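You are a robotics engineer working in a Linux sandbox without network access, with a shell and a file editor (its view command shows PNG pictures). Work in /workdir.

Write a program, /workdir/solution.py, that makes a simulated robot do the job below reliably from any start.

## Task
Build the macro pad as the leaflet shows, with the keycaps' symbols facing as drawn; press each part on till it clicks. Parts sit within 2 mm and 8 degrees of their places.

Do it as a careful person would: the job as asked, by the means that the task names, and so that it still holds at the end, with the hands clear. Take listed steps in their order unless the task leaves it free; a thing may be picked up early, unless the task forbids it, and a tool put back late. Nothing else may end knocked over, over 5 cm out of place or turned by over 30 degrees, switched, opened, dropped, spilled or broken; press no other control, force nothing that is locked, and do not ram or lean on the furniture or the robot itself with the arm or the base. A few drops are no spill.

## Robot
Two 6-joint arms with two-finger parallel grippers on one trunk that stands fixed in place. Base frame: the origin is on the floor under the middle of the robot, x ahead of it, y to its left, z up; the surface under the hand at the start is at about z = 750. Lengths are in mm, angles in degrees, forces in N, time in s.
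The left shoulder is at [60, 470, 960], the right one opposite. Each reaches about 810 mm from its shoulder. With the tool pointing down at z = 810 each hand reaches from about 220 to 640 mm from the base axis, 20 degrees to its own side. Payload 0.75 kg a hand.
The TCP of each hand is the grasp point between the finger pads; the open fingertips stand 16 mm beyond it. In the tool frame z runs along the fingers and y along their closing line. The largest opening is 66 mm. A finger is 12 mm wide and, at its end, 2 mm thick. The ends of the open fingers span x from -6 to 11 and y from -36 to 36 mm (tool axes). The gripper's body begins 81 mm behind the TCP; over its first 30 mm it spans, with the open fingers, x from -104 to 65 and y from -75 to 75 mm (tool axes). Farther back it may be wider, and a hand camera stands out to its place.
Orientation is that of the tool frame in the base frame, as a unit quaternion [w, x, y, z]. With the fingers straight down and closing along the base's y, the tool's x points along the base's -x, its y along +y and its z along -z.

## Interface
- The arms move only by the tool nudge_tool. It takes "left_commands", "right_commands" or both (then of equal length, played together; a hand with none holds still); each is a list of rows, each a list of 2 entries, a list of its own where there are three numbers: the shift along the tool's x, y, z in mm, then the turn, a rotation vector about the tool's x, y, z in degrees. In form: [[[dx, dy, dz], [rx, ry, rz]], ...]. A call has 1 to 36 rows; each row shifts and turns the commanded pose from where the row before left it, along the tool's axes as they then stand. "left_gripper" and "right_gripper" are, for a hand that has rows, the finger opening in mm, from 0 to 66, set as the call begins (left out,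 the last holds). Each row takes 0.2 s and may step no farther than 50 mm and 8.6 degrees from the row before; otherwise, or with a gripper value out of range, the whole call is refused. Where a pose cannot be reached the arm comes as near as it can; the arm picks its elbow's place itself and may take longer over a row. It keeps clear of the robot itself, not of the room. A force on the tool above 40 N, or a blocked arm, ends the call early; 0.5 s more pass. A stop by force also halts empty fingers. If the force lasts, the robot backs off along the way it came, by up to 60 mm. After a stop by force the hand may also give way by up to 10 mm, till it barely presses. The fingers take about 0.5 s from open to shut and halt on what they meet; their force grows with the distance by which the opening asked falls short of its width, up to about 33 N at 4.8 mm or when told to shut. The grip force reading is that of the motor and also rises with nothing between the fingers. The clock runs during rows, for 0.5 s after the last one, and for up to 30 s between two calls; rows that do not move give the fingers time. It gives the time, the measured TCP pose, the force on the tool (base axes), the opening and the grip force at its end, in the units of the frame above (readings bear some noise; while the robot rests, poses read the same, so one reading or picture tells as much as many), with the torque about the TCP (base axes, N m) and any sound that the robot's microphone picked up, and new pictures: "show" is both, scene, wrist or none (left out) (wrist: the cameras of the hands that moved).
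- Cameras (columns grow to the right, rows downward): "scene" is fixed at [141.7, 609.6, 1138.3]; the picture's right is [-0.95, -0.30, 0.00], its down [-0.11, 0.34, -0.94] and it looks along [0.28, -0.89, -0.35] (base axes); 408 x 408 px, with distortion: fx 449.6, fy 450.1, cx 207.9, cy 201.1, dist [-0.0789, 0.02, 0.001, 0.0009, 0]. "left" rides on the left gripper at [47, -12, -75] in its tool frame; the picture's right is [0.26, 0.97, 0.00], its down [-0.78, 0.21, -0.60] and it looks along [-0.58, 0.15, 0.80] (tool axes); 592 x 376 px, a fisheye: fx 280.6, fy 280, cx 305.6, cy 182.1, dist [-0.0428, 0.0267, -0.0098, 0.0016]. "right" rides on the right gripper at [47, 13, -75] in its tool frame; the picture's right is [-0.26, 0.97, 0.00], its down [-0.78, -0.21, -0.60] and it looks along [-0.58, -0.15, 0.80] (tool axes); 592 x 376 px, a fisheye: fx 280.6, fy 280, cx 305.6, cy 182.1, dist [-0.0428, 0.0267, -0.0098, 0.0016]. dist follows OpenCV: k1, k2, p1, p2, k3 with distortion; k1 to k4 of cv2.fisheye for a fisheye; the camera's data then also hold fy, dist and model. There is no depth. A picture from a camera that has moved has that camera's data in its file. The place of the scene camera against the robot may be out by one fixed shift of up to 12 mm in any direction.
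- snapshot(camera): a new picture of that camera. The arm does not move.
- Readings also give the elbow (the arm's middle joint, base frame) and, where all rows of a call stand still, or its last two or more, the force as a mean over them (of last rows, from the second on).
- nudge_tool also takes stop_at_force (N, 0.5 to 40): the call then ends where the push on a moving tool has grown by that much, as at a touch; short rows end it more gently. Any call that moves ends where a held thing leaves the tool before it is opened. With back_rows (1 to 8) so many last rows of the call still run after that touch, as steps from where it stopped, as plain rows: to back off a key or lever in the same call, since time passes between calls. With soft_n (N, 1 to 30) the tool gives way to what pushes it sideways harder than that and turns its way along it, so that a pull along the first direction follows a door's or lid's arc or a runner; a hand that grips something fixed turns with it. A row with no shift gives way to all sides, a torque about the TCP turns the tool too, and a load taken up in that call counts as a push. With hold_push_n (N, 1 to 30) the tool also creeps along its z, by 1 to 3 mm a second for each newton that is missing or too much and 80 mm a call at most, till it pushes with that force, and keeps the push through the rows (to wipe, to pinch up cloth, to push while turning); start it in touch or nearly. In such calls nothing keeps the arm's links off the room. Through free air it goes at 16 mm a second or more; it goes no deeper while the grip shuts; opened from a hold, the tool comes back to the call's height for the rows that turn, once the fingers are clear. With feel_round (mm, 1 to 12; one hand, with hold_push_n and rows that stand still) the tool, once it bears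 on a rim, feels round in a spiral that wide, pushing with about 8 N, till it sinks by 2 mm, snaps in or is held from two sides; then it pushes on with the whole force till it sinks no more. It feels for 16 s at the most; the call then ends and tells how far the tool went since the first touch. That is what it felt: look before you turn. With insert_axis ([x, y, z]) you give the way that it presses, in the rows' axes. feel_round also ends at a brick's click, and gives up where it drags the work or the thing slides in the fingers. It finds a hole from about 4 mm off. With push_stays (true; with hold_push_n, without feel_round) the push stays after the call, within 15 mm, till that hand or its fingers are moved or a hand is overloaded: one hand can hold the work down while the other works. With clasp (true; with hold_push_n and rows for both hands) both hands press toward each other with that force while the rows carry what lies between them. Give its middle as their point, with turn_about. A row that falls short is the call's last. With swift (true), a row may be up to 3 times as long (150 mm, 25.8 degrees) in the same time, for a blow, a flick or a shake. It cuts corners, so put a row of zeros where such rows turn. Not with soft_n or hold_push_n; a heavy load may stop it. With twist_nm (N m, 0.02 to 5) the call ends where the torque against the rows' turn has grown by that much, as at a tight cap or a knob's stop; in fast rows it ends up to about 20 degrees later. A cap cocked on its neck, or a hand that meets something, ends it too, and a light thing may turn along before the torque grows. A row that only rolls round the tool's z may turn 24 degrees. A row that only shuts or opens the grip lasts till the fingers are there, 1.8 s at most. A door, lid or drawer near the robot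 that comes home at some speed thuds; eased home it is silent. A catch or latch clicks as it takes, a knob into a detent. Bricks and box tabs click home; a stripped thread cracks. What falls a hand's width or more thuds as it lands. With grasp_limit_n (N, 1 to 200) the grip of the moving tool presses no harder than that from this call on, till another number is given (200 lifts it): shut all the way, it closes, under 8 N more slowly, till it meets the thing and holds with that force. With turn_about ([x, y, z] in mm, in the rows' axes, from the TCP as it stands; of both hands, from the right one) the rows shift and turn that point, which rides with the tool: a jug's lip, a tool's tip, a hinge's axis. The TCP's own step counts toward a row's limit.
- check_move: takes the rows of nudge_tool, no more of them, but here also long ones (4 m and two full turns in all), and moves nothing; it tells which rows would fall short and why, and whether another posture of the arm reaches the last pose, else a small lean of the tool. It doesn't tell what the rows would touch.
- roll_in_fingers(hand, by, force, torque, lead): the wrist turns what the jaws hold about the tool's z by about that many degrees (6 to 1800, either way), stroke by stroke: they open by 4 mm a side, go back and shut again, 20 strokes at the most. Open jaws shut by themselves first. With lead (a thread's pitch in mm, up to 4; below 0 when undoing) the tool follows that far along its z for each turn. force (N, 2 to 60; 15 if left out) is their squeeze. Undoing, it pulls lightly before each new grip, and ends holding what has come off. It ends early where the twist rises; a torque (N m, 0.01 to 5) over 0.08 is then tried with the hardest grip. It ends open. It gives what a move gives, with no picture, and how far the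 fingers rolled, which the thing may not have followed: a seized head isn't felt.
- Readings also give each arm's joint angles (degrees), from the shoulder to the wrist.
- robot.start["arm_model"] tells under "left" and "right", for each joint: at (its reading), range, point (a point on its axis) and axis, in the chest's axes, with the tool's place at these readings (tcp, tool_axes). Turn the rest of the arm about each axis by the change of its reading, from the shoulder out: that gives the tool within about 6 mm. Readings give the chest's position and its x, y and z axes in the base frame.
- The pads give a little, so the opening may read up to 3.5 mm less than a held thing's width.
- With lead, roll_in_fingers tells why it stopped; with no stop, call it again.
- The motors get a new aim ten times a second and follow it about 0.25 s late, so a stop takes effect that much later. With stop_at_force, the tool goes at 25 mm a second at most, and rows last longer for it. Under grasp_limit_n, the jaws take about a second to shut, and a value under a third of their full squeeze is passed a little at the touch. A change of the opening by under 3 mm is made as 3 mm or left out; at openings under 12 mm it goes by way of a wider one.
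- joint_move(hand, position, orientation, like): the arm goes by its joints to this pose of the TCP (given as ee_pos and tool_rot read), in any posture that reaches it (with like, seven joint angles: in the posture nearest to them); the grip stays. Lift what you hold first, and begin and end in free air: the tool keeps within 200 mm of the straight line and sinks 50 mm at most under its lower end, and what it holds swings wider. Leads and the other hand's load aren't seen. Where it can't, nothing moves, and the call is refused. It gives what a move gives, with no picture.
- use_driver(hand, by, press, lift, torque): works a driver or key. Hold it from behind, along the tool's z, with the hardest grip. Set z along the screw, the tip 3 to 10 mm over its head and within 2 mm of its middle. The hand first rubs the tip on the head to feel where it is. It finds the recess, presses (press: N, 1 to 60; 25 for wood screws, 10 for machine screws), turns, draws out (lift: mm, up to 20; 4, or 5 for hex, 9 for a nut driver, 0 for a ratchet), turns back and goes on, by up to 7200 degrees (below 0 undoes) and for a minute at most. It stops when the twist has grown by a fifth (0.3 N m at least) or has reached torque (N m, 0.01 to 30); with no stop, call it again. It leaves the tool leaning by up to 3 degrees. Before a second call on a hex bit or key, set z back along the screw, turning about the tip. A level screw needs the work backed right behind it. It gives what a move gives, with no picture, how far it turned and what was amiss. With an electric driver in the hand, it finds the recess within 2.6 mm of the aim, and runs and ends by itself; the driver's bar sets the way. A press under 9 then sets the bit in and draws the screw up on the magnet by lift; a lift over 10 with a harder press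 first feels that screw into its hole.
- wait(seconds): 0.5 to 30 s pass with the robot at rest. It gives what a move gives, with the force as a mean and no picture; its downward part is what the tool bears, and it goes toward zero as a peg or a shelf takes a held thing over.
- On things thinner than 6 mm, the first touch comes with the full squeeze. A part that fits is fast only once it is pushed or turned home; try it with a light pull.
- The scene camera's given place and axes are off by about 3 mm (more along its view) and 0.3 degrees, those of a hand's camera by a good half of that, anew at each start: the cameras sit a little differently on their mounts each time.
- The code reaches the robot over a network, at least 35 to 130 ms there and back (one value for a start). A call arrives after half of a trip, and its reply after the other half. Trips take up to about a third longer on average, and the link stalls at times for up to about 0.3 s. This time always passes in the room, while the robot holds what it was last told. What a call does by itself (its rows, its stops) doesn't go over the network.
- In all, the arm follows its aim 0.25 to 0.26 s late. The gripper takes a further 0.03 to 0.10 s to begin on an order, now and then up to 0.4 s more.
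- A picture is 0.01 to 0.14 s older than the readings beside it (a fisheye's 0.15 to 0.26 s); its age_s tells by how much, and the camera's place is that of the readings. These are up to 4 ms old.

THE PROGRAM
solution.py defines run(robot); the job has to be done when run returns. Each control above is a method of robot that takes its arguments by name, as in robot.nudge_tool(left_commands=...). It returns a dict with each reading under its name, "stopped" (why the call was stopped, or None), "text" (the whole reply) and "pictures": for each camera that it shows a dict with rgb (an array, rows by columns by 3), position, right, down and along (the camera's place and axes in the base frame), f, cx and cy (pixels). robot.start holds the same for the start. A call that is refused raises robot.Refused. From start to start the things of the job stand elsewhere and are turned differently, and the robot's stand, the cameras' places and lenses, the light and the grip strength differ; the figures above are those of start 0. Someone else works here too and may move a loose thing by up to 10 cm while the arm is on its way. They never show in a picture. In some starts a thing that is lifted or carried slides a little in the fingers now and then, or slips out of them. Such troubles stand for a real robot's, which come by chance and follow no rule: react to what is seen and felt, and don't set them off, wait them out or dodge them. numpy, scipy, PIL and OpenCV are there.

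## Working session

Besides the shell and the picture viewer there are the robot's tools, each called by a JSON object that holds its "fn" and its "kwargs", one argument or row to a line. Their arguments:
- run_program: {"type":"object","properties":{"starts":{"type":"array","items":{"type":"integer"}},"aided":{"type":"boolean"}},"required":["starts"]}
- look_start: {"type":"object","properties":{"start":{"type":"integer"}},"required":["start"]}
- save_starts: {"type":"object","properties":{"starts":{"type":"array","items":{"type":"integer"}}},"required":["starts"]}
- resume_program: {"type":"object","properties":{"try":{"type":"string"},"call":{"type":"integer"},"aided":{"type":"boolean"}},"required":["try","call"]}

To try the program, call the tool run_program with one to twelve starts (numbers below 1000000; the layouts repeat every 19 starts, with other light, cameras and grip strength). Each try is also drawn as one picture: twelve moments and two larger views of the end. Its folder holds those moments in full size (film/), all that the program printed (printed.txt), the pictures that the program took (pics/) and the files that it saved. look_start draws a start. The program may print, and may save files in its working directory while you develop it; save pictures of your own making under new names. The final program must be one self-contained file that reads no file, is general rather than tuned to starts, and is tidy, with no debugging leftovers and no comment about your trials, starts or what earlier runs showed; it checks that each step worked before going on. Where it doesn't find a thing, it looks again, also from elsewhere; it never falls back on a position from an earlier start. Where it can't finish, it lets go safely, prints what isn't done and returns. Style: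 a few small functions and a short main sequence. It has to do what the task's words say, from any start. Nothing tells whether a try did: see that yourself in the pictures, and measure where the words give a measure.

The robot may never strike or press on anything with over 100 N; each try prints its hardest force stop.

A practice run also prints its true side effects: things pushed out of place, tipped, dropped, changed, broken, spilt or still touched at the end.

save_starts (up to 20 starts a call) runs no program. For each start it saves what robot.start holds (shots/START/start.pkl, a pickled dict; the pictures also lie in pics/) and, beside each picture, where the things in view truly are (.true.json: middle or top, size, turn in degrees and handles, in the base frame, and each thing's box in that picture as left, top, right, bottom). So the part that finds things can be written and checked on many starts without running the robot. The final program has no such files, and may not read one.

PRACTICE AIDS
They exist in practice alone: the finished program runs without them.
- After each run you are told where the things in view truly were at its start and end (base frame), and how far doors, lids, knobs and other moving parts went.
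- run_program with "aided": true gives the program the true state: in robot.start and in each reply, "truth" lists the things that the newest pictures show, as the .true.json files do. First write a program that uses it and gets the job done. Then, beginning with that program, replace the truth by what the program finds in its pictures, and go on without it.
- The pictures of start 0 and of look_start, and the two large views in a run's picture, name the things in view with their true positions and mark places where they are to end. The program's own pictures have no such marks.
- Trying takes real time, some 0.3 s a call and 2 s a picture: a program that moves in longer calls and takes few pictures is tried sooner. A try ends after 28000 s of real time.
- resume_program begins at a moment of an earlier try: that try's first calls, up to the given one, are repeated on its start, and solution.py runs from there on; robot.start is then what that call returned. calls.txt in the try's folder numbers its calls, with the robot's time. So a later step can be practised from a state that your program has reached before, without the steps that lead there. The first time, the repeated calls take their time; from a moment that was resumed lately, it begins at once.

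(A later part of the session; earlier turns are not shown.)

```bash
cd /workdir && ls && wc -l main.py dev.py && cat main.py
```

```text
P1.pkl
W0.pkl
W1.pkl
__pycache__
an1.py
an2.py
ba0.py
ba1.py
core.py
crop.py
dev.py
ds.pkl
dv.py
edge.py
exp023.py
fba.pkl
fba.py
g1.py
g2.py
lib.py
main.py
mont.py
montage.py
o1.py
pics
plot.py
reach.py
reach2.py
reg.py
runs
shots
solution.py
start0
t1.py
t10.py
t11.py
t12.py
t13.py
t14.py
t15.py
t16.py
t17.py
t18.py
t2.py
t3.py
t4.py
t5.py
t6.py
t7.py
t8.py
t9.py
v
vis.py
  835 main.py
   62 dev.py
  897 total
"""Builds the macro pad: switches, keycaps, display and knobs, in the leaflet's order.

Everything is found with the hand cameras, first by colour and then by fitting its edges.
The same edge fit tells how far a hand truly is from its reading. Poses are 4 x 4 matrices in
the base frame; lengths are in mm and angles in degrees.
"""
import itertools
from dataclasses import dataclass

import cv2
import numpy as np
from numpy.linalg import inv, norm
from scipy.spatial import ConvexHull
from scipy.spatial.transform import Rotation


class Trouble(Exception):
    """A step did not work."""


# ---------------------------------------------------------------------------------- geometry

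UP = np.array([0., 0, 1])
DOWN = np.diag([-1., 1, -1])


def rot(vector):
    return cv2.Rodrigues(np.radians(np.asarray(vector, float)))[0]


def pose(place=(0, 0, 0), axes=np.eye(3)):
    M = np.eye(4)
    M[:3, :3], M[:3, 3] = axes, place
    return M


def twist(six):
    return pose(six[:3], rot(six[3:]))


def apply(M, points):
    return np.asarray(points, float) @ M[:3, :3].T + M[:3, 3]


def shifted(M, by):
    return pose(M[:3, 3] + by, M[:3, :3])


def gap(A, B=np.eye(4)):
    """The shift and the turn that take pose B to pose A."""
    turn = Rotation.from_matrix(A[:3, :3] @ B[:3, :3].T).as_rotvec(degrees=True)
    return np.r_[A[:3, 3] - B[:3, 3], turn]


def nudged(M, six):
    return pose(M[:3, 3] + six[:3], rot(six[3:]) @ M[:3, :3])


def yaw_of(M):
    return np.degrees(np.arctan2(M[1, 0], M[0, 0]))


def upright(place, yaw):
    return pose(place, rot(yaw * UP))


def wrapped(angle, period=360):
    return (angle + period / 2) % period - period / 2


def box(length, width, z, corner=0., at=(0, 0)):
    """The outline of a level rectangle, with rounded corners if asked."""
    points = []
    for k, signs in enumerate([(1, 1), (-1, 1), (-1, -1), (1, -1)]):
        centre = at + np.multiply(signs, [length / 2 - corner, width / 2 - corner])
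        for t in np.radians(90 * k + np.linspace(0, 90, 4 if corner else 1)):
            points.append([*(centre + corner * np.array([np.cos(t), np.sin(t)])), z])
    return np.array(points)


def circle(diameter, z, count=24):
    t = np.arange(count) * 2 * np.pi / count
    return np.c_[diameter / 2 * np.cos(t), diameter / 2 * np.sin(t), np.full(count, z)]


def sides(*outlines):
    return [pair for o in outlines for pair in zip(o, np.roll(o, -1, 0))]


# ------------------------------------------------------------------------------------ models

class Shape:
    """A convex body with some sharp lines on it."""

    def __init__(self, solid, lines=(), silhouette=True):
        self.solid, self.silhouette = np.vstack(solid), silhouette
        self.lines = np.reshape(lines, (-1, 2, 3))
        self.planes = np.unique(ConvexHull(self.solid).equations.round(4), axis=0)
        self.middle = (self.solid.max(0) + self.solid.min(0)) / 2
        self.radius = norm(self.solid - self.middle, axis=1).max()

    def edges(self, eye):
        """The segments that show as edges from the eye."""
        if not self.silhouette:
            return self.lines
        rays, ahead = self.solid - eye, self.middle - eye
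        across = np.cross(ahead, [1, .1, .01])
        flat = np.c_[rays @ across, rays @ np.cross(ahead, across) / norm(ahead)]
        flat *= 1000 / (rays @ ahead)[:, None]
        rim = cv2.convexHull(flat.astype(np.float32), returnPoints=False).ravel()
        return np.vstack([self.lines, sides(self.solid[rim])])

    def hides(self, eye, points, margin):
        outside = self.planes[:, :3] @ eye + self.planes[:, 3] - margin
        slope = (points - eye) @ self.planes[:, :3].T
        crossing = -outside / np.where(np.abs(slope) < 1e-9, 1e-9, slope)
        enter = np.where(slope < 0, crossing, 0).max(1).clip(0)
        return enter < np.where(slope >= 0, crossing, 1).min(1).clip(None, 1)


@dataclass(eq=False)
class Kind:
    """How a thing looks and, for a part, how it is held and fitted. Its origin is at its foot."""
    name: str
    shape: Shape
    colour: tuple = ()      # hue, saturation and brightness, against the grey mat
    patches: tuple = ()     # where it has that colour
    contrast: float = .25   # how much they stand out at the least
    yaws: tuple = (0,)      # the turns to try in a search
    symmetry: float = 90    # the turn after which it is the same again; 0 if it is round
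    rest: float = 0         # height of the foot over the mat while it lies ready
    grip: float = 0         # height of the fingertips over the foot
    width: float = 0        # the opening that holds it
    seat: float = 0         # height of the foot over the pad's top when it is home
    hover: float = 0        # height over that from which it is pressed on


@dataclass(eq=False)
class Thing:
    kind: Kind
    at: np.ndarray
    margin: float = .7

    @property
    def place(self):
        return self.at[:3, 3]


def keycap(name, colour, symmetry, *symbol):
    solid = [box(17.8, 17.8, 0, 2.2), box(17.8, 17.8, 4.8, 2.2), box(14.5, 14.5, 11.7, 2.2)]
    marks = [np.c_[np.array(s)[:, :2], np.full(len(s), 11.7)] for s in symbol]
    return Kind(name + ' keycap', Shape(solid, sides(*marks)), colour, [box(16, 16, 9)],
                yaws=(0, 30, -30), symmetry=symmetry, grip=2, width=16.6, seat=6, hover=6)


def arrows(way):
    return [[(3.77, way * y), (-3.77, way * y), (0, way * (y - 4.27))] for y in (4.27, 0)]


def knob(name, colour, diameter, height):
    solid = [circle(diameter, 0), circle(diameter, height - .7), circle(diameter - 1.4, height)]
    return Kind(name + ' knob', Shape(solid), colour, [circle(diameter, height)], symmetry=0,
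                grip=7, width=diameter - .3, seat=3, hover=13)


PAD_HEIGHT = 17.8
HOLES = [(x, 23.5 + 19.05 * (k - 1.5)) for x in (6, -37) for k in range(4)]
SLOT = (42, 23.5)
SHAFTS = [(22, -47), (-29, -47)]
RAIL_Y, RAIL_WIDTH = 244, 12
RAILS = [box(230, RAIL_WIDTH, 13.5, at=(0, y)) for y in (RAIL_Y, -RAIL_Y)]
PLUS = [p for x, y in [(1, 1), (-1, 1), (-1, -1), (1, -1)]
        for p in [(3.5 * x, .84 * y), (.84 * x, .84 * y), (.84 * x, 3.5 * y)][::x * y]]

BOARD = Kind('board', Shape([box(230, 500, -2), box(230, 500, -8)],
                            sides(*RAILS) + sides(box(230, 470, -2))[1::2], False),
             (33, .45, 1.8), RAILS, .04, range(-30, 31, 5))
PAD = Kind('pad', Shape([box(114, 150, -1.5, 5.7), box(114, 150, -15, 5.7)],
                        sides(box(114, 150, 0, 5.7), box(3.8, 13.1, 0, at=SLOT),
                              *[box(14.45, 14.45, 0, at=h) for h in HOLES]), False),
           (223, .38, .75), [box(114, 150, 0)], .1, range(-40, 41, 10), rest=PAD_HEIGHT)
SWITCH = Kind('switch', Shape([box(15.4, 15.4, 7.9), box(15.4, 15.4, 9.3), box(11.75, 11.75, 14.6)],
                              sides(box(6.4, 6.4, 14.6))),
              (5, .68, 1.5), [box(6.4, 6.4, 15)], yaws=(0, 30, -30),
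              rest=1, grip=9.5, width=12.9, seat=-7.9, hover=6.5)
KEYCAPS = [  # in the order of HOLES: the back row, then the front row, each from the right
    keycap('green', (114, .54, 1.2), 360, [(3.3, 2.64), (-3.3, 2.64), (0, -4.23)]),
    keycap('yellow', (45, .74, 2.2), 180, *[box(6.1, 1.84, 0, at=(0, y)) for y in (1.75, -1.75)]),
    keycap('orange', (23, .77, 2.1), 90, box(6.06, 6.06, 0)),
    keycap('red', (2, .75, 1.6), 90, circle(6.64, 0, 16)),
    keycap('white', (29, .1, 2.2), 90, PLUS),
    keycap('purple', (276, .51, 1.4), 180, box(2.15, 7.54, 0)),
    keycap('blue', (227, .58, 1.6), 360, *arrows(1)),
    keycap('teal', (173, .58, 1.4), 360, *arrows(-1))]
DISPLAY = Kind('display', Shape([box(15.8, 46, 16.3), box(15.8, 46, 6.3)],
                                sides(box(11.6, 39.8, 16.3), box(16, 46, 16.3)), False),
               (218, .08, .45), [box(14.8, 45, 16.3)], yaws=range(-90, 90, 15),
               symmetry=180, grip=12.3, width=15.6, seat=-6.3, hover=9)
KNOBS = [knob('small', (39, .68, 1.9), 18.8, 17), knob('large', (28, .04, 2.3), 28.7, 17.4)]
STEPS = ([(SWITCH, hole) for hole in HOLES] + list(zip(KEYCAPS, HOLES))
         + [(DISPLAY, SLOT)] + list(zip(KNOBS, SHAFTS)))

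# A shut finger in the tool frame: its blade, its knuckle, and the edges that the camera sees.
TIP = np.array([-1.35, 0, 16.3])
BLADE = np.array([TIP, [8, 0, 16.4], [-1.35, 3, 16.3], [8, 3, 16.6],
                  [-27, 7, -56], [-27, 30, -56], [19, 5, -38], [19.3, 25.5, -38]])
KNUCKLE = np.array([[x, y, z] for y in (4.5, 40) for x, z in
                    [(-27, -80), (-27, -56), (19, -36), (28, -42), (33, -54), (30, -80)]])
FINGER_LINES = np.array([[[-24.93, 6.41, -49.7], [-1.35, -.1, 16.3]], [[-1.35, -.1, 16.3], [8, 0, 16.4]],
                         [[8.07, 3, 16.6], [18.1, 23.08, -32.3]]])
FINGERS = [(way, Kind('finger', Shape([body * [1, way, 1]]))) for way in (1, -1) for body in (BLADE, KNUCKLE)]
WRIST, BRACKET = np.array([0, 0, -200]), np.array([-104, 0, -81])


# ------------------------------------------------------------------------------------ vision

NEAR, WIDE = (8, 5, 3, 2), (24, 16, 10, 7, 5, 3, 2)     # how far edges are sought, round by round, px
LEVEL = (3, 3, .01, .01, .01, 6)                        # the freedom of a thing that lies level
GOOD, FAIR = .8, .55                                    # shares of a model's edges that are found


def guesses(*offsets):
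    """No offset, then each of these either way."""
    return [np.zeros(6)] + [way * np.array(o, float) for o in offsets for way in (1, -1)]


class View:
    """One picture of a hand camera, with the camera's pose and what the hand hides of it."""

    def __init__(self, picture, at, blockers=()):
        self.rgb, self.at, self.blockers = picture['rgb'].astype(np.float32) + 1, at, list(blockers)
        self.focal = np.array([picture['f'], picture['fy']])
        self.centre = np.array([picture['cx'], picture['cy']])
        self.bend = [*picture['dist'][::-1], 1]
        tones = np.sqrt(self.rgb + 3) * 16
        grey = tones.mean(2, keepdims=True)
        self.tones = cv2.GaussianBlur(grey + 2 * (tones - grey), (0, 0), .7)

    def project(self, points):
        p = apply(inv(self.at), points)
        radius = np.hypot(p[..., :1], p[..., 1:2]) + 1e-9
        angle = np.arctan2(radius, p[..., 2:])
        return self.centre + self.focal * p[..., :2] * angle * np.polyval(self.bend, angle ** 2) / radius

    def shows(self, points, covers):
        """Which points are in the picture and behind none of the covers."""
        uv, eye = self.project(points), self.at[:3, 3]
        shown = (uv > 4).all(1) & (uv < np.array(self.rgb.shape[1::-1]) - 5).all(1)
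        shown &= norm(uv - self.centre, axis=1) < 270
        rays = (points - eye) / norm(points - eye, axis=1, keepdims=True)
        for cover in covers if shown.any() else ():
            shape = cover.kind.shape
            middle = apply(cover.at, shape.middle) - eye
            near = shown & (middle @ middle - (rays @ middle) ** 2 < (shape.radius + 2) ** 2)
            if near.any():
                into = inv(cover.at)
                shown[near] = ~shape.hides(apply(into, eye), apply(into, points[near]), cover.margin)
        return shown

    def samples(self, things, covers):
        """Points along the visible edges of the things, and the edges' directions there."""
        found = [np.zeros((0, 6))]
        for thing in things:
            edges = apply(thing.at, thing.kind.shape.edges(apply(inv(thing.at), self.at[:3, 3])))
            pixels = norm(np.diff(self.project(edges), axis=1)[:, 0], axis=1)
            counts = np.maximum(pixels // 2.5, pixels > 1.2).clip(0, 150).astype(int)
            which = np.repeat(np.arange(len(edges)), counts)
            share = (np.arange(len(which)) - (counts.cumsum() - counts)[which] + .5) / counts[which]
            along = edges[which, 1] - edges[which, 0]
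            points = edges[which, 0] + along * share[:, None]
            shown = self.shows(points, [t for t in things + covers if t is not thing])
            found.append(np.c_[points, along / norm(along, axis=1, keepdims=True)][shown])
        return np.hsplit(np.vstack(found), 2)

    def seek(self, uv, normals, reach):
        """How far along each normal the nearest clear edge lies, and how clear it is."""
        steps = np.arange(-reach - 1.5, reach + 1.6, .5)
        line = uv[:, None] + steps[:, None] * normals[:, None]
        aside = normals[:, None, ::-1] * [1, -1]
        profile = sum(cv2.remap(self.tones, (line + k * aside).astype(np.float32), None, cv2.INTER_LINEAR)
                      for k in (-1, 0, 1)) / 3
        slope, steps = norm(profile[:, 2:] - profile[:, :-2], axis=2), steps[2:-2]
        peak = (slope[:, 1:-1] >= slope[:, :-2]) & (slope[:, 1:-1] > slope[:, 2:])
        score = peak * slope[:, 1:-1].clip(0, 25) ** .7 * np.exp(-.5 * (steps / (.6 * reach)) ** 2)
        rows, best = np.arange(len(uv)), score.argmax(1)
        a, b, c = (slope[rows, best + k] for k in range(3))
        offset = steps[best] + np.clip(.25 * (a - c) / np.minimum(a - 2 * b + c, -1e-6), -.5, .5)
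        return offset, (peak[rows, best] & (b > 3)) * np.minimum(b / 12, 1)

    def align(self, things, covers, frame, freedom, reaches=NEAR, start=np.zeros(6), least=20):
        """Moves the things as one onto their edges in the picture. Freedom is how far they may well be
        off, along and about the frame's axes. Gives the share of edges that match, and the move."""
        def move(x):
            return frame @ twist(x) @ inv(frame)

        def miss(x):
            return ((self.project(apply(move(x), points)) - uv) * normals).sum(1) - offset

        x, prior = start, np.diag(1 / np.square(freedom))
        for reach in reaches:
            points, along = self.samples([Thing(t.kind, move(x) @ t.at) for t in things], covers)
            if len(points) < least:
                return 0, np.eye(4)
            uv = self.project(points)
            normals = (self.project(points + .1 * along) - uv)[:, ::-1] * [1, -1]
            normals /= norm(normals, axis=1, keepdims=True) + 1e-9
            offset, clarity = self.seek(uv, normals, reach)
            points = apply(inv(move(x)), points)
            rest = miss(x)
            J = np.transpose([(miss(x + .01 * e) - rest) / .01 for e in np.eye(6)])
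            for _ in range(4):
                weight = clarity ** 2 / (1 + (4 * rest / reach) ** 2) / (.5 + reach / 5) ** 2
                step = -np.linalg.solve(J.T @ (J * weight[:, None]) + prior, J.T @ (weight * rest) + prior @ x)
                x, rest = x + step, rest + J @ step
< truncated lines 372-555 >
...self.true(), self.read())
        for thing in [view] + view.blockers:
            thing.at = move @ thing.at

    def check_hold(self, view):
        """Measures how the part lies between the fingers, and gives how well that matches."""
        kind, tool = self.load.kind, self.true()
        part = Thing(kind, tool @ self.hold)
        pinch = pose(apply(part.at, kind.grip * UP), upright(0, yaw_of(part.at))[:3, :3])
        match, move = view.fit([part], view.blockers[:len(FINGERS)], pinch, (.4, 1.5, 1.5, 6, 4, 2),
                               guesses([0, 0, 0, 10, 0, 0], [0, 0, 0, 0, 10, 0], [0, 2.5, 0, 0, 0, 0], [0, 0, 4, 0, 0, 0]))
        if match > FAIR:
            self.hold = inv(tool) @ move @ part.at
        return match


def play(plans, opening=None, **options):
    """One call that takes each of these hands through its aims."""
    pushing = 'hold_push_n' in options
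    for hand, aims in plans.items():
        options[hand.side + '_commands'] = hand.rows(aims)
        if opening is not None:
            options[hand.side + '_gripper'] = float(opening)
    reply = hand.robot.nudge_tool(**options)
    for hand in plans:
        hand.reply = reply
        if reply['stopped'] or pushing:
            hand.aim = hand.read()
    if reply['stopped'] and not pushing:
        raise Trouble(f'a move was stopped ({reply["stopped"]})')
    return reply


# ---------------------------------------------------------------------------------- the kit

# Where a hand looks for the pad (x, y to its own side), and then, from the pad, for the rest.
PAD_VIEWS = [(400, 160), (450, 40), (340, 40), (450, 280), (300, 280)]
PART_VIEWS = [[(-10, 60), (-60, 160), (25, 160)], [(25, 220), (-60, 220), (-100, 40), (70, 60), (-20, 120)]]


class Kit:
    """Where the board, the pad and the parts are, and what is done."""

    def __init__(self, robot):
        self.hands = [Hand(robot, 'right'), Hand(robot, 'left')]
        self.board = self.pad = None
        self.loose, self.fitted, self.steps = [], [], list(STEPS)
        self.slid = np.zeros(3)     # how far the hands have moved the board

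    @property
    def floor(self):
        return self.pad.place[2] - PAD_HEIGHT if self.pad else TABLE + 8

    def things(self):
        return [t for t in (self.board, self.pad) if t] + self.fitted + self.loose

    def seat(self, kind, spot):
        return self.pad.at @ pose([*spot, kind.seat])

    def missing(self):
        kinds = [kind for kind, _ in self.steps]
        for part in self.loose + [hand.load for hand in self.hands if hand.load]:
            kinds.remove(part.kind)
        return kinds

    def visit(self, hand, tool, opening=None):
        """Takes one hand to a pose over the board, with the other one out of its way."""
        for other in self.hands:
            if other is not hand:
                other.park(self.floor)
        hand.travel(tool, self.floor, None if hand.load else opening)

    def look_from(self, hand, place):
        """A picture from this place, or from as near to it as the arm reaches."""
        tool = pose(place, hand.slant())
        inward = np.r_[hand.shoulder - apply(tool, WRIST)[:2], 0]
        self.visit(hand, shifted(tool, inward * max(1 - EASY / norm(inward), 0)), 55)
        return hand.photograph()

    def register(self, hand, view):
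        """Corrects the hand's pose by all that its picture shows, and gives how well that matches."""
        match, move = view.fit(self.things(), view.blockers, pose(apply(hand.true(), 30 * UP)),
                               (4, 4, 4, 1.5, 1.5, 1.5), guesses())
        if match > FAIR:
            hand.correct(view, inv(move))
        return match

    def look(self, hand, group):
        """Measures where a group of things lies against the hand."""
        view = hand.photograph()
        self.register(hand, view)
        covers = view.blockers + [t for t in self.things() if t not in group]
        match, move = view.fit(group, covers, group[0].at, LEVEL, guesses([3, 0, 0, 0, 0, 0], [0, 3, 0, 0, 0, 0]))
        if match < FAIR:
            raise Trouble(f'the {group[0].kind.name} is not where it was')
        carry(group, move)
        return view

    def survey(self):
        """Finds the pad, the board and all parts that are still to be fitted."""
        old_pad, self.board, self.loose = self.pad, None, []
        self.pad = self.find_pad()
        if old_pad:
            carry(self.fitted, self.pad.at @ inv(old_pad.at))
        tracks = []
        for views in PART_VIEWS:
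            for hand, (x, y) in itertools.product(self.hands, views):
                first = not any(h is hand for h, _, _ in tracks)
                if first or views is PART_VIEWS[0] or self.missing() or not self.board:
                    view = self.look_from(hand, apply(self.pad.at, [x, y * hand.way, 115]))
                    if self.anchor(hand, view) if first else self.register(hand, view) > FAIR:
                        self.collect(view)
                        tracks.append((hand, hand.true(), hand.read()))
        if not self.board or len({hand for hand, _, _ in tracks}) < 2:
            raise Trouble('the board was not found')
        self.square_up(tracks)

    def find_pad(self):
        for (x, y), hand in itertools.product(PAD_VIEWS, self.hands):
            seen = self.look_from(hand, [x, y * hand.way, TABLE + 215]).find(PAD, self.floor, (10, 10, 10, 4, 4, 6))
            if seen:
                return Thing(PAD, upright([*seen.place[:2], self.floor + PAD_HEIGHT], yaw_of(seen.at)))
        raise Trouble('the pad was not found')

    def anchor(self, hand, view):
        """Ties a hand whose error is not known yet to the pad."""
        seen = view.find(PAD, self.floor, (10, 10, 10, 4, 4, 6))
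        if seen:
            hand.correct(view, self.pad.at @ inv(seen.at))
        return seen

    def collect(self, view):
        """Adds the board and the missing parts, as far as this picture shows them."""
        self.board = self.board or view.find(BOARD, self.floor, (10, 10, .01, .01, .01, 4), [self.pad])
        fits = []
        for kind in dict.fromkeys(self.missing() if self.board else ()):
            for part in filter(self.has_room_for, view.candidates(kind, self.floor, self.board)[:40]):
                match, move = view.align([part], view.blockers + self.things(), part.at, LEVEL, least=30)
                fits.append((match, Thing(kind, move @ part.at)))
        for match, part in sorted(fits, key=lambda fit: -fit[0]):
            whole = view.shows(apply(part.at, part.kind.shape.solid), view.blockers).mean() > .9
            if match > FAIR and whole and part.kind in self.missing() and self.has_room_for(part):
                self.loose.append(part)

    def has_room_for(self, part):
        on_board = (np.abs(apply(inv(self.board.at), part.place)[:2]) < [115, 238]).all()
        return on_board and all(norm((t.place - part.place)[:2]) > 13 for t in self.loose + self.fitted)

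    def square_up(self, tracks):
        """Turns and shifts all that was found so that, on the whole, the hands are where they read."""
        true, read = (np.array([track[k][:3, 3] for track in tracks]) for k in (1, 2))
        a, b = ((p - p.mean(0)) @ [1, 1j, 0] for p in (true, read))
        move = upright(read.mean(0), np.angle(np.vdot(a, b), deg=True)) @ pose(-true.mean(0))
        carry(self.things(), move)
        for hand, true, read in tracks:
            hand.error = gap(move @ true, read)


def carry(things, move):
    for thing in things:
        thing.at = move @ thing.at


# ----------------------------------------------------------------------------------- the job

def tool_for(kind, at, slant):
    """The tool's pose that holds a part at this pose, with the lower corner of the tips past its middle."""
    past = slant[:, 0] * [1, 1, 0]
    return at @ pose(kind.grip * UP + 3 * past / norm(past) - slant @ TIP, slant)


def squared(kit, part):
    """Of the poses in which the part is the same, the one that is turned least against the pad."""
    turn = yaw_of(inv(kit.pad.at) @ part.at)
    return part.at @ upright(0, (wrapped(turn, part.kind.symmetry) if part.kind.symmetry else 0) - turn)


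def grasps(kit, part, spot, shifts=0):
    """Each way to move the part to its seat, as (stretch of the arm, hand, slant)."""
    kind = part.kind
    for hand in kit.hands:
        for slant in [hand.slant()] if kind.symmetry else [hand.slant(32, swing) for swing in (0, 20)]:
            take, put = (tool_for(kind, at, slant) for at in (squared(kit, part), kit.seat(kind, spot)))
            bracket = apply(inv(kit.pad.at) @ take, BRACKET)
            if (np.abs(bracket[:2]) > [75, 95]).any() or bracket[2] > 30:
                yield np.maximum(hand.stretch(take, shifts), hand.stretch(put, shifts)), hand, slant


def pairs(kit):
    """The steps that are left, each with a loose part for it."""
    parts = list(kit.loose)
    for kind, spot in kit.steps:
        part = next((p for p in parts if p.kind is kind), None)
        if part:
            parts.remove(part)
            yield part, spot


def bring_within_reach(kit):
    """Slides the board no farther than it takes for the arms to reach every part and its seat."""
    shifts = np.mgrid[-70:-9:5, -90:91:5].reshape(2, -1).T - kit.slid[:2]
    shifts = np.vstack([[0, 0], shifts])
    worst = np.zeros(len(shifts))
    for part, spot in pairs(kit):
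        worst = np.maximum(worst, np.min([g[0] for g in grasps(kit, part, spot, shifts)] or [worst], axis=0))
    if worst[0] > EASY + 5:
        slide_board(kit, np.r_[shifts[np.argmin(norm(shifts, axis=1) + 10 * (worst - EASY).clip(0))], 0])


def slide_board(kit, by):
    """Takes the board by both rails and slides it over the table."""
    for hand in kit.hands:
        spots = [kit.board.at @ pose([x, RAIL_Y * hand.way, 5]) for x in range(-70, 11, 5)]
        spot = max(spots, key=lambda s: min([norm(t.place - s[:3, 3]) - t.kind.shape.radius for t in kit.loose] + [40]))
        tool = spot @ pose(-DOWN @ TIP, DOWN)
        hand.travel(tool, kit.floor, RAIL_WIDTH + 16)
        kit.look(hand, [kit.board])
        hand.go(shifted(tool, 25 * UP), stride=10)
        kit.look(hand, [kit.board])
        hand.settle(TIP, spot[:3, 3], (3, 1, 1.5))
    starts = [hand.read()[:3, 3] for hand in kit.hands]
    try:
        play({hand: [hand.aim] * 3 for hand in kit.hands}, 0)
        if any(abs(hand.reading('opening') - RAIL_WIDTH) > 4 for hand in kit.hands):
            raise Trouble('a rail of the board was missed')
        for _ in range(4):
            left = [(start + by - hand.read()[:3, 3]) * [1, 1, 0] for hand, start in zip(kit.hands, starts)]
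            count = int(np.ceil(norm(left, axis=1).max() / 4))
            if norm(left, axis=1).max() > 2:
                play({hand: [shifted(hand.aim, way * (k + 1) / count) for k in range(count)]
                      for hand, way in zip(kit.hands, left)})
    finally:
        done = np.mean([hand.read()[:3, 3] - start for hand, start in zip(kit.hands, starts)], 0) * [1, 1, 0]
        carry(kit.things(), pose(done))
        kit.slid += done
        play({hand: [hand.aim] * 3 for hand in kit.hands}, RAIL_WIDTH + 16)
        for hand in kit.hands:
            hand.rise(kit.floor + CLEAR)


def pick(kit, part, spot):
    """Takes the part with the hand that reaches it and its seat best, and gives that hand."""
    kind = part.kind
    stretch, hand, slant = min(grasps(kit, part, spot), key=lambda g: g[0], default=(np.inf, None, None))
    if stretch > FARTHEST:
        raise Trouble(f'the {kind.name} is out of reach')

    def tool():
        return tool_for(kind, squared(kit, part), slant)

    kit.visit(hand, tool(), kind.width + 11)
    kit.look(hand, [part])
    hand.go(shifted(tool(), 14 * UP), stride=10)
    for _ in range(4):
        kit.look(hand, [part])
        goal, tolerance = apply(tool(), TIP), np.array([.35, 1, .9])
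        if (np.abs(goal - apply(hand.true(), TIP)) < 1.3 * tolerance).all():
            break
        hand.settle(TIP, goal, tolerance)
    hand.hold = inv(hand.true()) @ squared(kit, part)
    hand.hold[1, 3] = 0
    hand.grip(0)
    if abs(hand.reading('opening') - kind.width) > 2:
        hand.grip(kind.width + 11)
        raise Trouble(f'the {kind.name} was not gripped')
    kit.loose.remove(part)
    hand.load, hand.lean = part, slant
    return hand


def line_up(kit, hand, spot):
    """Brings the held part just over its seat."""
    kind = hand.load.kind

    def tool(height):
        axes = kit.pad.at[:3, :3] @ hand.lean
        return pose(kit.seat(kind, spot)[:3, 3] + (height + 2) * UP - axes @ apply(hand.hold, 2 * UP), axes)

    def look():
        if hand.check_hold(kit.look(hand, [kit.pad] + kit.fitted)) < FAIR:
            raise Trouble(f'the {kind.name} does not lie right in the fingers')

    kit.visit(hand, tool(0))
    look()
    hand.go(tool(kind.hover + 10), stride=10)
    for _ in range(4):
        look()
        foot = apply(hand.hold, 2 * UP)
        goal, tolerance = apply(tool(kind.hover), foot), np.array([.5, .5, 1.2])
        if (np.abs(goal - apply(hand.true(), foot)) < 1.5 * tolerance).all():
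            break
        hand.settle(foot, goal, tolerance)


def press_home(kit, hand, spot):
    """Presses the held part on till it clicks, and lets go of it."""
    kind = hand.load.kind
    reply = play({hand: [hand.aim] * 3}, hold_push_n=24, feel_round=3, insert_axis=(-UP @ hand.aim[:3, :3]).tolist())
    if 'snap' not in reply['text']:
        raise Trouble(f'the {kind.name} did not click')
    hand.load = None
    kit.fitted.append(Thing(kind, kit.seat(kind, spot)))
    kit.steps.remove((kind, spot))
    hand.grip(kind.width + 10)
    hand.rise(kit.floor + CLEAR - 10)


def do_step(kit):
    kind, spot = kit.steps[0]
    hand = next((h for h in kit.hands if h.load), None)
    if not hand:
        if kind in kit.missing() and not any(part.kind is kind for part in kit.loose):
            raise Trouble(f'the {kind.name} was not found')
        bring_within_reach(kit)
        hand = pick(kit, *next(pairs(kit)))
    line_up(kit, hand, spot)
    press_home(kit, hand, spot)


def run(robot):
    kit, failures, known = Kit(robot), 0, False
    while kit.steps and failures < 4:
        try:
            if not known:
                kit.survey()
            do_step(kit)
            failures, known = 0, True
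        except (Trouble, robot.Refused) as trouble:
            print('Trying again:', trouble)
            failures, known = failures + 1, False
            for hand in kit.hands:
                if hand.load and hand.reading('opening') < hand.load.kind.width - 5:
                    hand.load = None
    if norm(kit.slid) > 15 and kit.board:
        slide_board(kit, -kit.slid - [4, 0, 0])
    for hand in kit.hands:
        hand.park(kit.floor)
    print('Not fitted: ' + ', '.join(kind.name for kind, _ in kit.steps) if kit.steps else 'The macro pad is built.')
```

```bash
cd /workdir && cat dev.py && cat dv.py && ls runs | tail -30
```

```text
# ================================================================= DEV APPENDIX
import pickle as _pk, time as _tm
np.set_printoptions(suppress=True, precision=2, linewidth=220)
cv2.setNumThreads(1)
_LOG = []
def _near(reply, p, name=None):
    T = [t for t in reply.get('truth') or [] if name is None or name in t['name']]
    if not T: return ''
    t = min(T, key=lambda t: norm(np.array(t['centre']) - p))
    return f"{t['name']} {t['centre']} yaw {t['yaw']} tilt {t['tilt']}"
def _wrap(owner, name, after=None, before=None):
    f = getattr(owner, name) if not isinstance(owner, dict) else owner[name]
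    def g(*a, **k):
        if before: before(*a, **k)
        r = f(*a, **k)
        if after: after(r, *a, **k)
        return r
    if isinstance(owner, dict): owner[name] = g
    else: setattr(owner, name, g)
_S = dict(fit=0, shifts=0)
def _fit(r, *a, **k): _S['fit'] = r[0]; _S.setdefault('fits', []).append(round(float(r[0]), 2))
_wrap(View, 'fit', _fit)
def _photo(v, h):
    v.hand = h; _S['fits'] = []
    _LOG.append(dict(h=h.side, n=_S.get('calls', 0), pic=h.reply['pictures'][h.side], read=h.read(), error=h.error.copy(), mount=h.mount, opening=h.reading('opening'),
                     load=h.load and h.load.kind.name, hold=None if h.hold is None else h.hold.copy(), clock=h.reply['clock'], truth=h.reply.get('truth'),
                     things=[(t.kind.name, t.at.copy()) for t in _S['kit'].things()], loose=len(_S['kit'].loose)))
_wrap(Hand, 'photograph', _photo)
_wrap(Kit, '__init__', lambda r, k, robot: _S.update(kit=k))
_wrap(Hand, 'calibrate', lambda r, h, p: print('  mount', h.side, round(h.mount_match, 2)))
def _look(v, kit, h, group):
    _LOG[-1]['after'] = dict(error=h.error.copy(), things=[(t.kind.name, t.at.copy()) for t in kit.things()])
    print(f'  look#{len(_LOG)-1} t={h.reply["clock"]:.0f}', _S['fits'], 'err', h.error.round(1), group[0].kind.name, group[0].place.round(1), round(yaw_of(group[0].at), 1), 'tip', (apply(h.true(), TIP) - group[0].place).round(1) if not h.load else '')
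_wrap(Kit, 'look', _look)
def _hold(q, h, v):
    _LOG[-1]['hold2'] = h.hold.copy(); kind = h.load.kind; P = h.true() @ h.hold
    print('     hold', round(q, 2), gap(inv(_S['kit'].seat(*_S['kit'].steps[0])) @ P @ pose(2 * UP)).round(1) - [0, 0, 2, 0, 0, 0], 'open', h.reading('opening'), _near(h.reply, P[:3, 3] + 8 * UP))
_wrap(Hand, 'check_hold', _hold)
_wrap(Hand, 'shift', lambda *a, **k: _S.update(shifts=_S['shifts'] + 1))
_wrap(Hand, 'settle', lambda r, h, p, g, t: print('     settle', _S['shifts'], (g - apply(h.true(), p)).round(2)), lambda *a: _S.update(shifts=0))
_wrap(Kit, 'collect', lambda r, k, v: print(f'  collect#{len(_LOG)-1}', v.hand.side, _S['fits'], 'board', k.board is not None, 'missing', len(k.missing()), v.hand.error.round(1)))
def _survey(r, k):
    print('SURVEY', [(t.kind.name[:6], *t.place[:2].round().astype(int).tolist(), round(yaw_of(t.at))) for t in k.things()], 'floor', round(k.floor, 1), [h.error.round(1) for h in k.hands], [x.name for x in k.missing()])
_wrap(Kit, 'survey', _survey)
def _play(reply, plans, opening=None, **k):
    h = list(plans)[0]
    for l in reply['text'].split('\n'):
        if not l.startswith(('left_', 'right_', 'clock', 'chest', 'left joints', 'right joints')) and l.strip(): print('   TEXT', l[:260])
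    if 'hold_push_n' in k and h.load:
        print('  PUSH', gap(inv(_S['kit'].seat(*_S['kit'].steps[0])) @ h.true() @ h.hold).round(1), h.reading('contact_force'), h.reading('opening'), reply['clock'])
    if len(plans) > 1: print('  BOTH', [(h.reading('ee_pos'), h.reading('contact_force'), h.reading('opening')) for h in plans])
_wrap(globals(), 'play', _play)
_wrap(globals(), 'pick', lambda h, kit, part, spot: print('  picked', h.side, h.reading('opening'), _near(h.reply, part.place + 8 * UP)), lambda kit, part, spot: print('=====', 19 - len(kit.steps), part.kind.name, spot))
_wrap(globals(), 'slide_board', lambda r, kit, by: print('SLID', kit.slid), lambda kit, by: print('SLIDE', by))
_run = run
def run(robot):
    t = _tm.process_time()
    try: _run(robot)
    finally:
        _pk.dump(_LOG, open('log.pkl', 'wb')); print('cpu', round(_tm.process_time() - t))
from main import *
import pickle,time,glob
np.set_printoptions(suppress=True, precision=2, linewidth=200)
cv2.setNumThreads(1)
KINDS={k.name:k for k in [BOARD,PAD,SWITCH,DISPLAY]+KEYCAPS+KNOBS}
def fingers(X,op): return [Thing(k,X@pose([0,w*op/2,0]),.5) for w,k in FINGERS]
def world(d):
    W=[Thing(BOARD,pose([375,-90,758])),Thing(PAD,pose([395,-90,775.8]))]+[Thing(SWITCH,pose([435-60*(i//4),125.3-35*(i%4),759])) for i in range(8)]
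    for k,v in dict(orange=[447,-203],white=[387,-203],blue=[327,-203],teal=[447,-252],purple=[387,-252],yellow=[327,-252],red=[387,-301],green=[447,-301]).items(): W.append(Thing(KINDS[k+' keycap'],pose(v+[758])))
    W+=[Thing(KNOBS[0],pose([310.2,59.7,758])),Thing(KNOBS[1],pose([310.2,114.8,758])),Thing(DISPLAY,pose([297,-70,758]))]
    carry(W,pose(d));return W
def draw(v,things,covers,centre=None,size=40,sc=2):
    im=(255*((v.rgb[:,:,::-1]-1)/255.)**.7).astype(np.uint8);o=np.zeros(2)
    if centre is not None:
        c=v.project(np.array(centre)).round().astype(int);o=c-size;im=cv2.copyMakeBorder(im,300,300,300,300,0)[o[1]+300:o[1]+300+2*size,o[0]+300:o[0]+300+2*size]
    im=cv2.resize(im,None,fx=sc,fy=sc,interpolation=cv2.INTER_CUBIC)
    for u in v.project(v.samples(list(things),list(covers))[0]):
        cv2.circle(im,tuple(np.round(((u-o+.5)*sc-.5)*16).astype(int).tolist()),10,(0,255,0),-1,cv2.LINE_AA,4)
    return im[::-1,::-1].copy()
def sheet(ims,n,name='v/m.png'):
    ims=list(ims)
    while len(ims)%n: ims.append(ims[0]*0)
    cv2.imwrite(name,np.vstack([np.hstack(ims[i:i+n]) for i in range(0,len(ims),n)]))
def text(im,s): cv2.putText(im,s,(3,14),0,.45,(0,255,255),1);return im
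010_start0
011_start0
012_start0
013_start0
013_start5
014_start0
015_start0
016_start0
017_start0
017_start5
017_start7
018_start0
018_start5
018_start7
019_start0
019_start5
019_start7
020_start0
021_start0
021_start7
022_start7
023_start7
024_start0
024_start1
024_start13
024_start15
024_start16
024_start18
024_start3
024_start6
```

```bash
cd /workdir && sed -n 285,500p main.py
```

```text
        rows, best = np.arange(len(uv)), score.argmax(1)
        a, b, c = (slope[rows, best + k] for k in range(3))
        offset = steps[best] + np.clip(.25 * (a - c) / np.minimum(a - 2 * b + c, -1e-6), -.5, .5)
        return offset, (peak[rows, best] & (b > 3)) * np.minimum(b / 12, 1)

    def align(self, things, covers, frame, freedom, reaches=NEAR, start=np.zeros(6), least=20):
        """Moves the things as one onto their edges in the picture. Freedom is how far they may well be
        off, along and about the frame's axes. Gives the share of edges that match, and the move."""
        def move(x):
            return frame @ twist(x) @ inv(frame)

        def miss(x):
            return ((self.project(apply(move(x), points)) - uv) * normals).sum(1) - offset

        x, prior = start, np.diag(1 / np.square(freedom))
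        for reach in reaches:
            points, along = self.samples([Thing(t.kind, move(x) @ t.at) for t in things], covers)
            if len(points) < least:
                return 0, np.eye(4)
            uv = self.project(points)
            normals = (self.project(points + .1 * along) - uv)[:, ::-1] * [1, -1]
            normals /= norm(normals, axis=1, keepdims=True) + 1e-9
            offset, clarity = self.seek(uv, normals, reach)
            points = apply(inv(move(x)), points)
            rest = miss(x)
            J = np.transpose([(miss(x + .01 * e) - rest) / .01 for e in np.eye(6)])
            for _ in range(4):
                weight = clarity ** 2 / (1 + (4 * rest / reach) ** 2) / (.5 + reach / 5) ** 2
                step = -np.linalg.solve(J.T @ (J * weight[:, None]) + prior, J.T @ (weight * rest) + prior @ x)
                x, rest = x + step, rest + J @ step
        return np.mean((np.abs(rest) < .7) & (clarity > 0)), move(x)

    def fit(self, things, covers, frame, freedom, starts):
        """Aligns from one start after the other, and then from afar, till the match is good."""
        best = 0, np.eye(4)
        for reaches, start in [(NEAR, s) for s in starts] + [(WIDE, starts[0])]:
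            result = self.align(things, covers, frame, freedom, reaches, start)
            best = result if result[0] > best[0] + .02 else best
            if best[0] > GOOD:
                break
        return best

    def grey(self, board=None):
        """The colour of the mat or, while that is not found, of the picture's middle tones."""
        if board:
            points = apply(board.at, np.mgrid[-100:101:8, -230:231:8, 0:1].reshape(3, -1).T)
            uv = self.project(points[self.shows(points, self.blockers)]).round().astype(int)
            if len(uv) > 30:
                return np.median(self.rgb[uv[:, 1], uv[:, 0]], axis=0)
        pixels = self.rgb[::4, ::4].reshape(-1, 3)
        low, high = np.percentile(pixels.sum(1), [55, 85])
        return np.median(pixels[(pixels.sum(1) >= low) & (pixels.sum(1) <= high)], axis=0)

    def candidates(self, kind, floor, board=None, cell=1.5, half=200):
        """Things of this kind wherever a patch of its colour and size stands out, the likeliest first."""
        z = floor + kind.rest
        corner = self.at[:2, 3] + self.at[:2, 2] * (self.at[2, 3] - z) / 2 - cell * half
        xy = corner + cell * np.mgrid[:2 * half, :2 * half].transpose(1, 2, 0)
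        uv = self.project(np.dstack([xy, np.full(xy.shape[:2], z + kind.patches[0][0, 2])]))
        flat = cv2.remap(self.rgb / self.grey(board), uv.astype(np.float32), None, cv2.INTER_LINEAR)
        hue, saturation, value = cv2.split(cv2.cvtColor(flat + 1e-3, cv2.COLOR_RGB2HSV))
        h, s, v = kind.colour
        alike = np.exp(-.5 * ((wrapped(hue - h) * s / 6) ** 2 + ((saturation - s) / .16) ** 2
                              + (np.log(value / v) / .45) ** 2))
        found = []
        for yaw in kind.yaws:
            score = cv2.filter2D(alike, -1, stencil(kind, yaw, cell), borderType=cv2.BORDER_CONSTANT)
            peaks = (score == cv2.dilate(score, np.ones((9, 9)))) & (score > kind.contrast)
            found += [(s, upright([*p, z], yaw)) for s, p in zip(score[peaks], xy[peaks])]
        return [Thing(kind, at) for _, at in sorted(found, key=lambda f: -f[0])]

    def find(self, kind, floor, freedom, covers=()):
        """The pad or the board, if enough of it is in the picture."""
        fits = [(*self.align([t], self.blockers + list(covers), t.at, freedom, WIDE, least=130), t)
                for t in self.candidates(kind, floor)[:10]]
        match, move, thing = max(fits, key=lambda f: f[0], default=(0, None, None))
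        return Thing(kind, move @ thing.at) if match > GOOD else None


def stencil(kind, yaw, cell):
    """A filter for the mean over the kind's patches less the mean over a band around them."""
    outlines = [(p @ rot(yaw * UP).T)[:, 1::-1] / cell for p in kind.patches]
    half = int(np.abs(outlines).max()) + 6
    inside = np.zeros((2 * half + 1,) * 2, np.uint8)
    cv2.fillPoly(inside, [(o + half).round().astype(np.int32) for o in outlines], 1)
    band = cv2.dilate(inside, np.ones((9, 9))) - cv2.dilate(inside, np.ones((3, 3)))
    return inside / inside.sum() - band / band.sum()


# ------------------------------------------------------------------------------------- hands

TABLE = 750                 # about
EASY, FARTHEST = 575, 588   # level distance from shoulder to wrist
CLEAR = 90                  # height of the TCP over the mat at which a hand may travel


class Hand:
    """One arm. It knows the pose it was told (aim) and how far it truly is from its reading (error)."""

    def __init__(self, robot, side):
        self.robot, self.side, self.reply = robot, side, robot.start
        self.way = 1 if side == 'left' else -1
        self.shoulder = np.array([60, 470 * self.way])
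        self.aim, self.error = self.read(), np.zeros(6)
        self.mount, self.mount_match = None, 0
        self.load, self.hold = None, None   # the part that it holds, and its pose in the tool frame

    def reading(self, name):
        return self.reply[f'{self.side}_{name}']

    def read(self):
        return pose(self.reading('ee_pos'), Rotation.from_quat(np.roll(self.reading('tool_rot'), -1)).as_matrix())

    def true(self):
        return nudged(self.read(), self.error)

    def as_read(self, tool):
        return pose(tool[:3, 3] - self.error[:3], rot(self.error[3:]).T @ tool[:3, :3])

    def slant(self, tilt=30, swing=0):
        """Tool axes with the jaws across the key rows, the wrist out to its side and the camera upright."""
        return rot(self.way * swing * UP) @ rot([-self.way * tilt, 0, 0]) @ rot(self.way * 90 * UP) @ DOWN

    def stretch(self, tool, shifts=0):
        return norm(apply(tool, WRIST)[:2] + shifts - self.shoulder, axis=-1)

    def rows(self, aims):
        """The rows that lead through these aims, rounded as the robot rounds them."""
        rows = []
        for aim in aims:
            step = gap(inv(self.aim) @ aim)
            step = np.r_[step[:3].round(1), step[3:].round(2) * (norm(step[3:]) > .05)]
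            rows.append([step[:3].tolist(), step[3:].tolist()])
            self.aim = self.aim @ twist(step)
        return rows

    def path(self, goals, stride):
        aims = [self.aim]
        for goal in goals:
            start, way = aims[-1], gap(goal, aims[-1])
            way[3:] *= norm(way[3:]) > .8   # a small turn shakes the wrist more than it helps
            count = int(np.ceil(max(norm(way[:3]) / stride, norm(way[3:]) / 7, 1)))
            aims += [nudged(start, way * (k + 1) / count) for k in range(count)]
        return aims[1:]

    def go(self, *tools, stride=30, opening=None):
        aims = self.path([self.as_read(tool) for tool in tools], stride)
        aims += aims[-1:]
        for k in range(0, len(aims), 36):
            play({self: aims[k:k + 36]}, opening)

    def shift(self, by, stride=4):
        play({self: self.path([shifted(self.aim, by)], stride)})

    def grip(self, opening):
        play({self: [self.aim] * 3}, opening)

    def rise(self, to):
        """Goes straight up till the TCP is truly about that high."""
        for _ in range(4):
            short = to - self.true()[2, 3]
            if short > 8:
                self.shift((short + 8) * UP, stride=8)

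    def travel(self, tool, floor, opening=None):
        """Goes over everything on the board to a pose above it."""
        self.rise(floor + CLEAR - 10)
        ends = [nudged(self.aim, self.error), tool]
        self.go(*[shifted(end, max(floor + CLEAR - end[2, 3], 0) * UP) for end in ends], opening=opening)

    def park(self, floor):
        tool = pose([330, 340 * self.way, floor + 190], self.slant())
        if norm(gap(self.true(), tool)[:3]) > 50:
            self.travel(tool, floor)

    def settle(self, point, goal, tolerance):
        """Brings a point of the tool to the goal in small steps, against the joints' friction."""
        before = None
        for _ in range(22):
            miss = goal - apply(self.true(), point)
            if (np.abs(miss) < tolerance).all():
                break
            if miss[2] < -2.5 or norm(miss[:2]) > 4:
                step, before = miss * [.7, .7, .6], None
            else:
                change = 0 if before is None else miss - before
                step, before = np.clip(.5 * miss + .7 * change, -.6, .6), miss
            self.shift(step)

    def photograph(self):
        self.reply = self.robot.snapshot(camera=self.side)
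        picture = self.reply['pictures'][self.side]
        if self.mount_match < .9 and not self.load and self.reading('opening') > 20:
            self.calibrate(picture)
        tool, half = self.true(), self.reading('opening') / 2
        blockers = [Thing(finger, tool @ pose([0, way * half, 0]), .5) for way, finger in FINGERS]
        if self.load:
            blockers.append(Thing(self.load.kind, tool @ self.hold, 1.5))
        return View(picture, tool @ self.mount, blockers)

    def calibrate(self, picture):
        """Finds where the camera sits on the hand from where it sees the fingers."""
        axes = Rotation.from_matrix(np.transpose([picture[k] for k in ('right', 'down', 'along')]))
        given = inv(self.read()) @ pose(picture['position'], axes.as_matrix())
        lines = FINGER_LINES + [0, self.reading('opening') / 2, 0]
        lines = np.vstack([lines, lines * [1, -1, 1]])
        jaws = Thing(Kind('jaws', Shape(lines, lines, False)), np.eye(4))
        match, move = View(picture, given).align([jaws], [], pose(given[:3, 3]), [1.5] * 3 + [.12] * 3, WIDE)
        if match >= self.mount_match:
            self.mount, self.mount_match = inv(move) @ given, match

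    def correct(self, view, move):
        """Takes into account that the hand and its view are truly off by this move."""
        self.error = gap(move @ self.true(), self.read())
        for thing in [view] + view.blockers:
            thing.at = move @ thing.at
```

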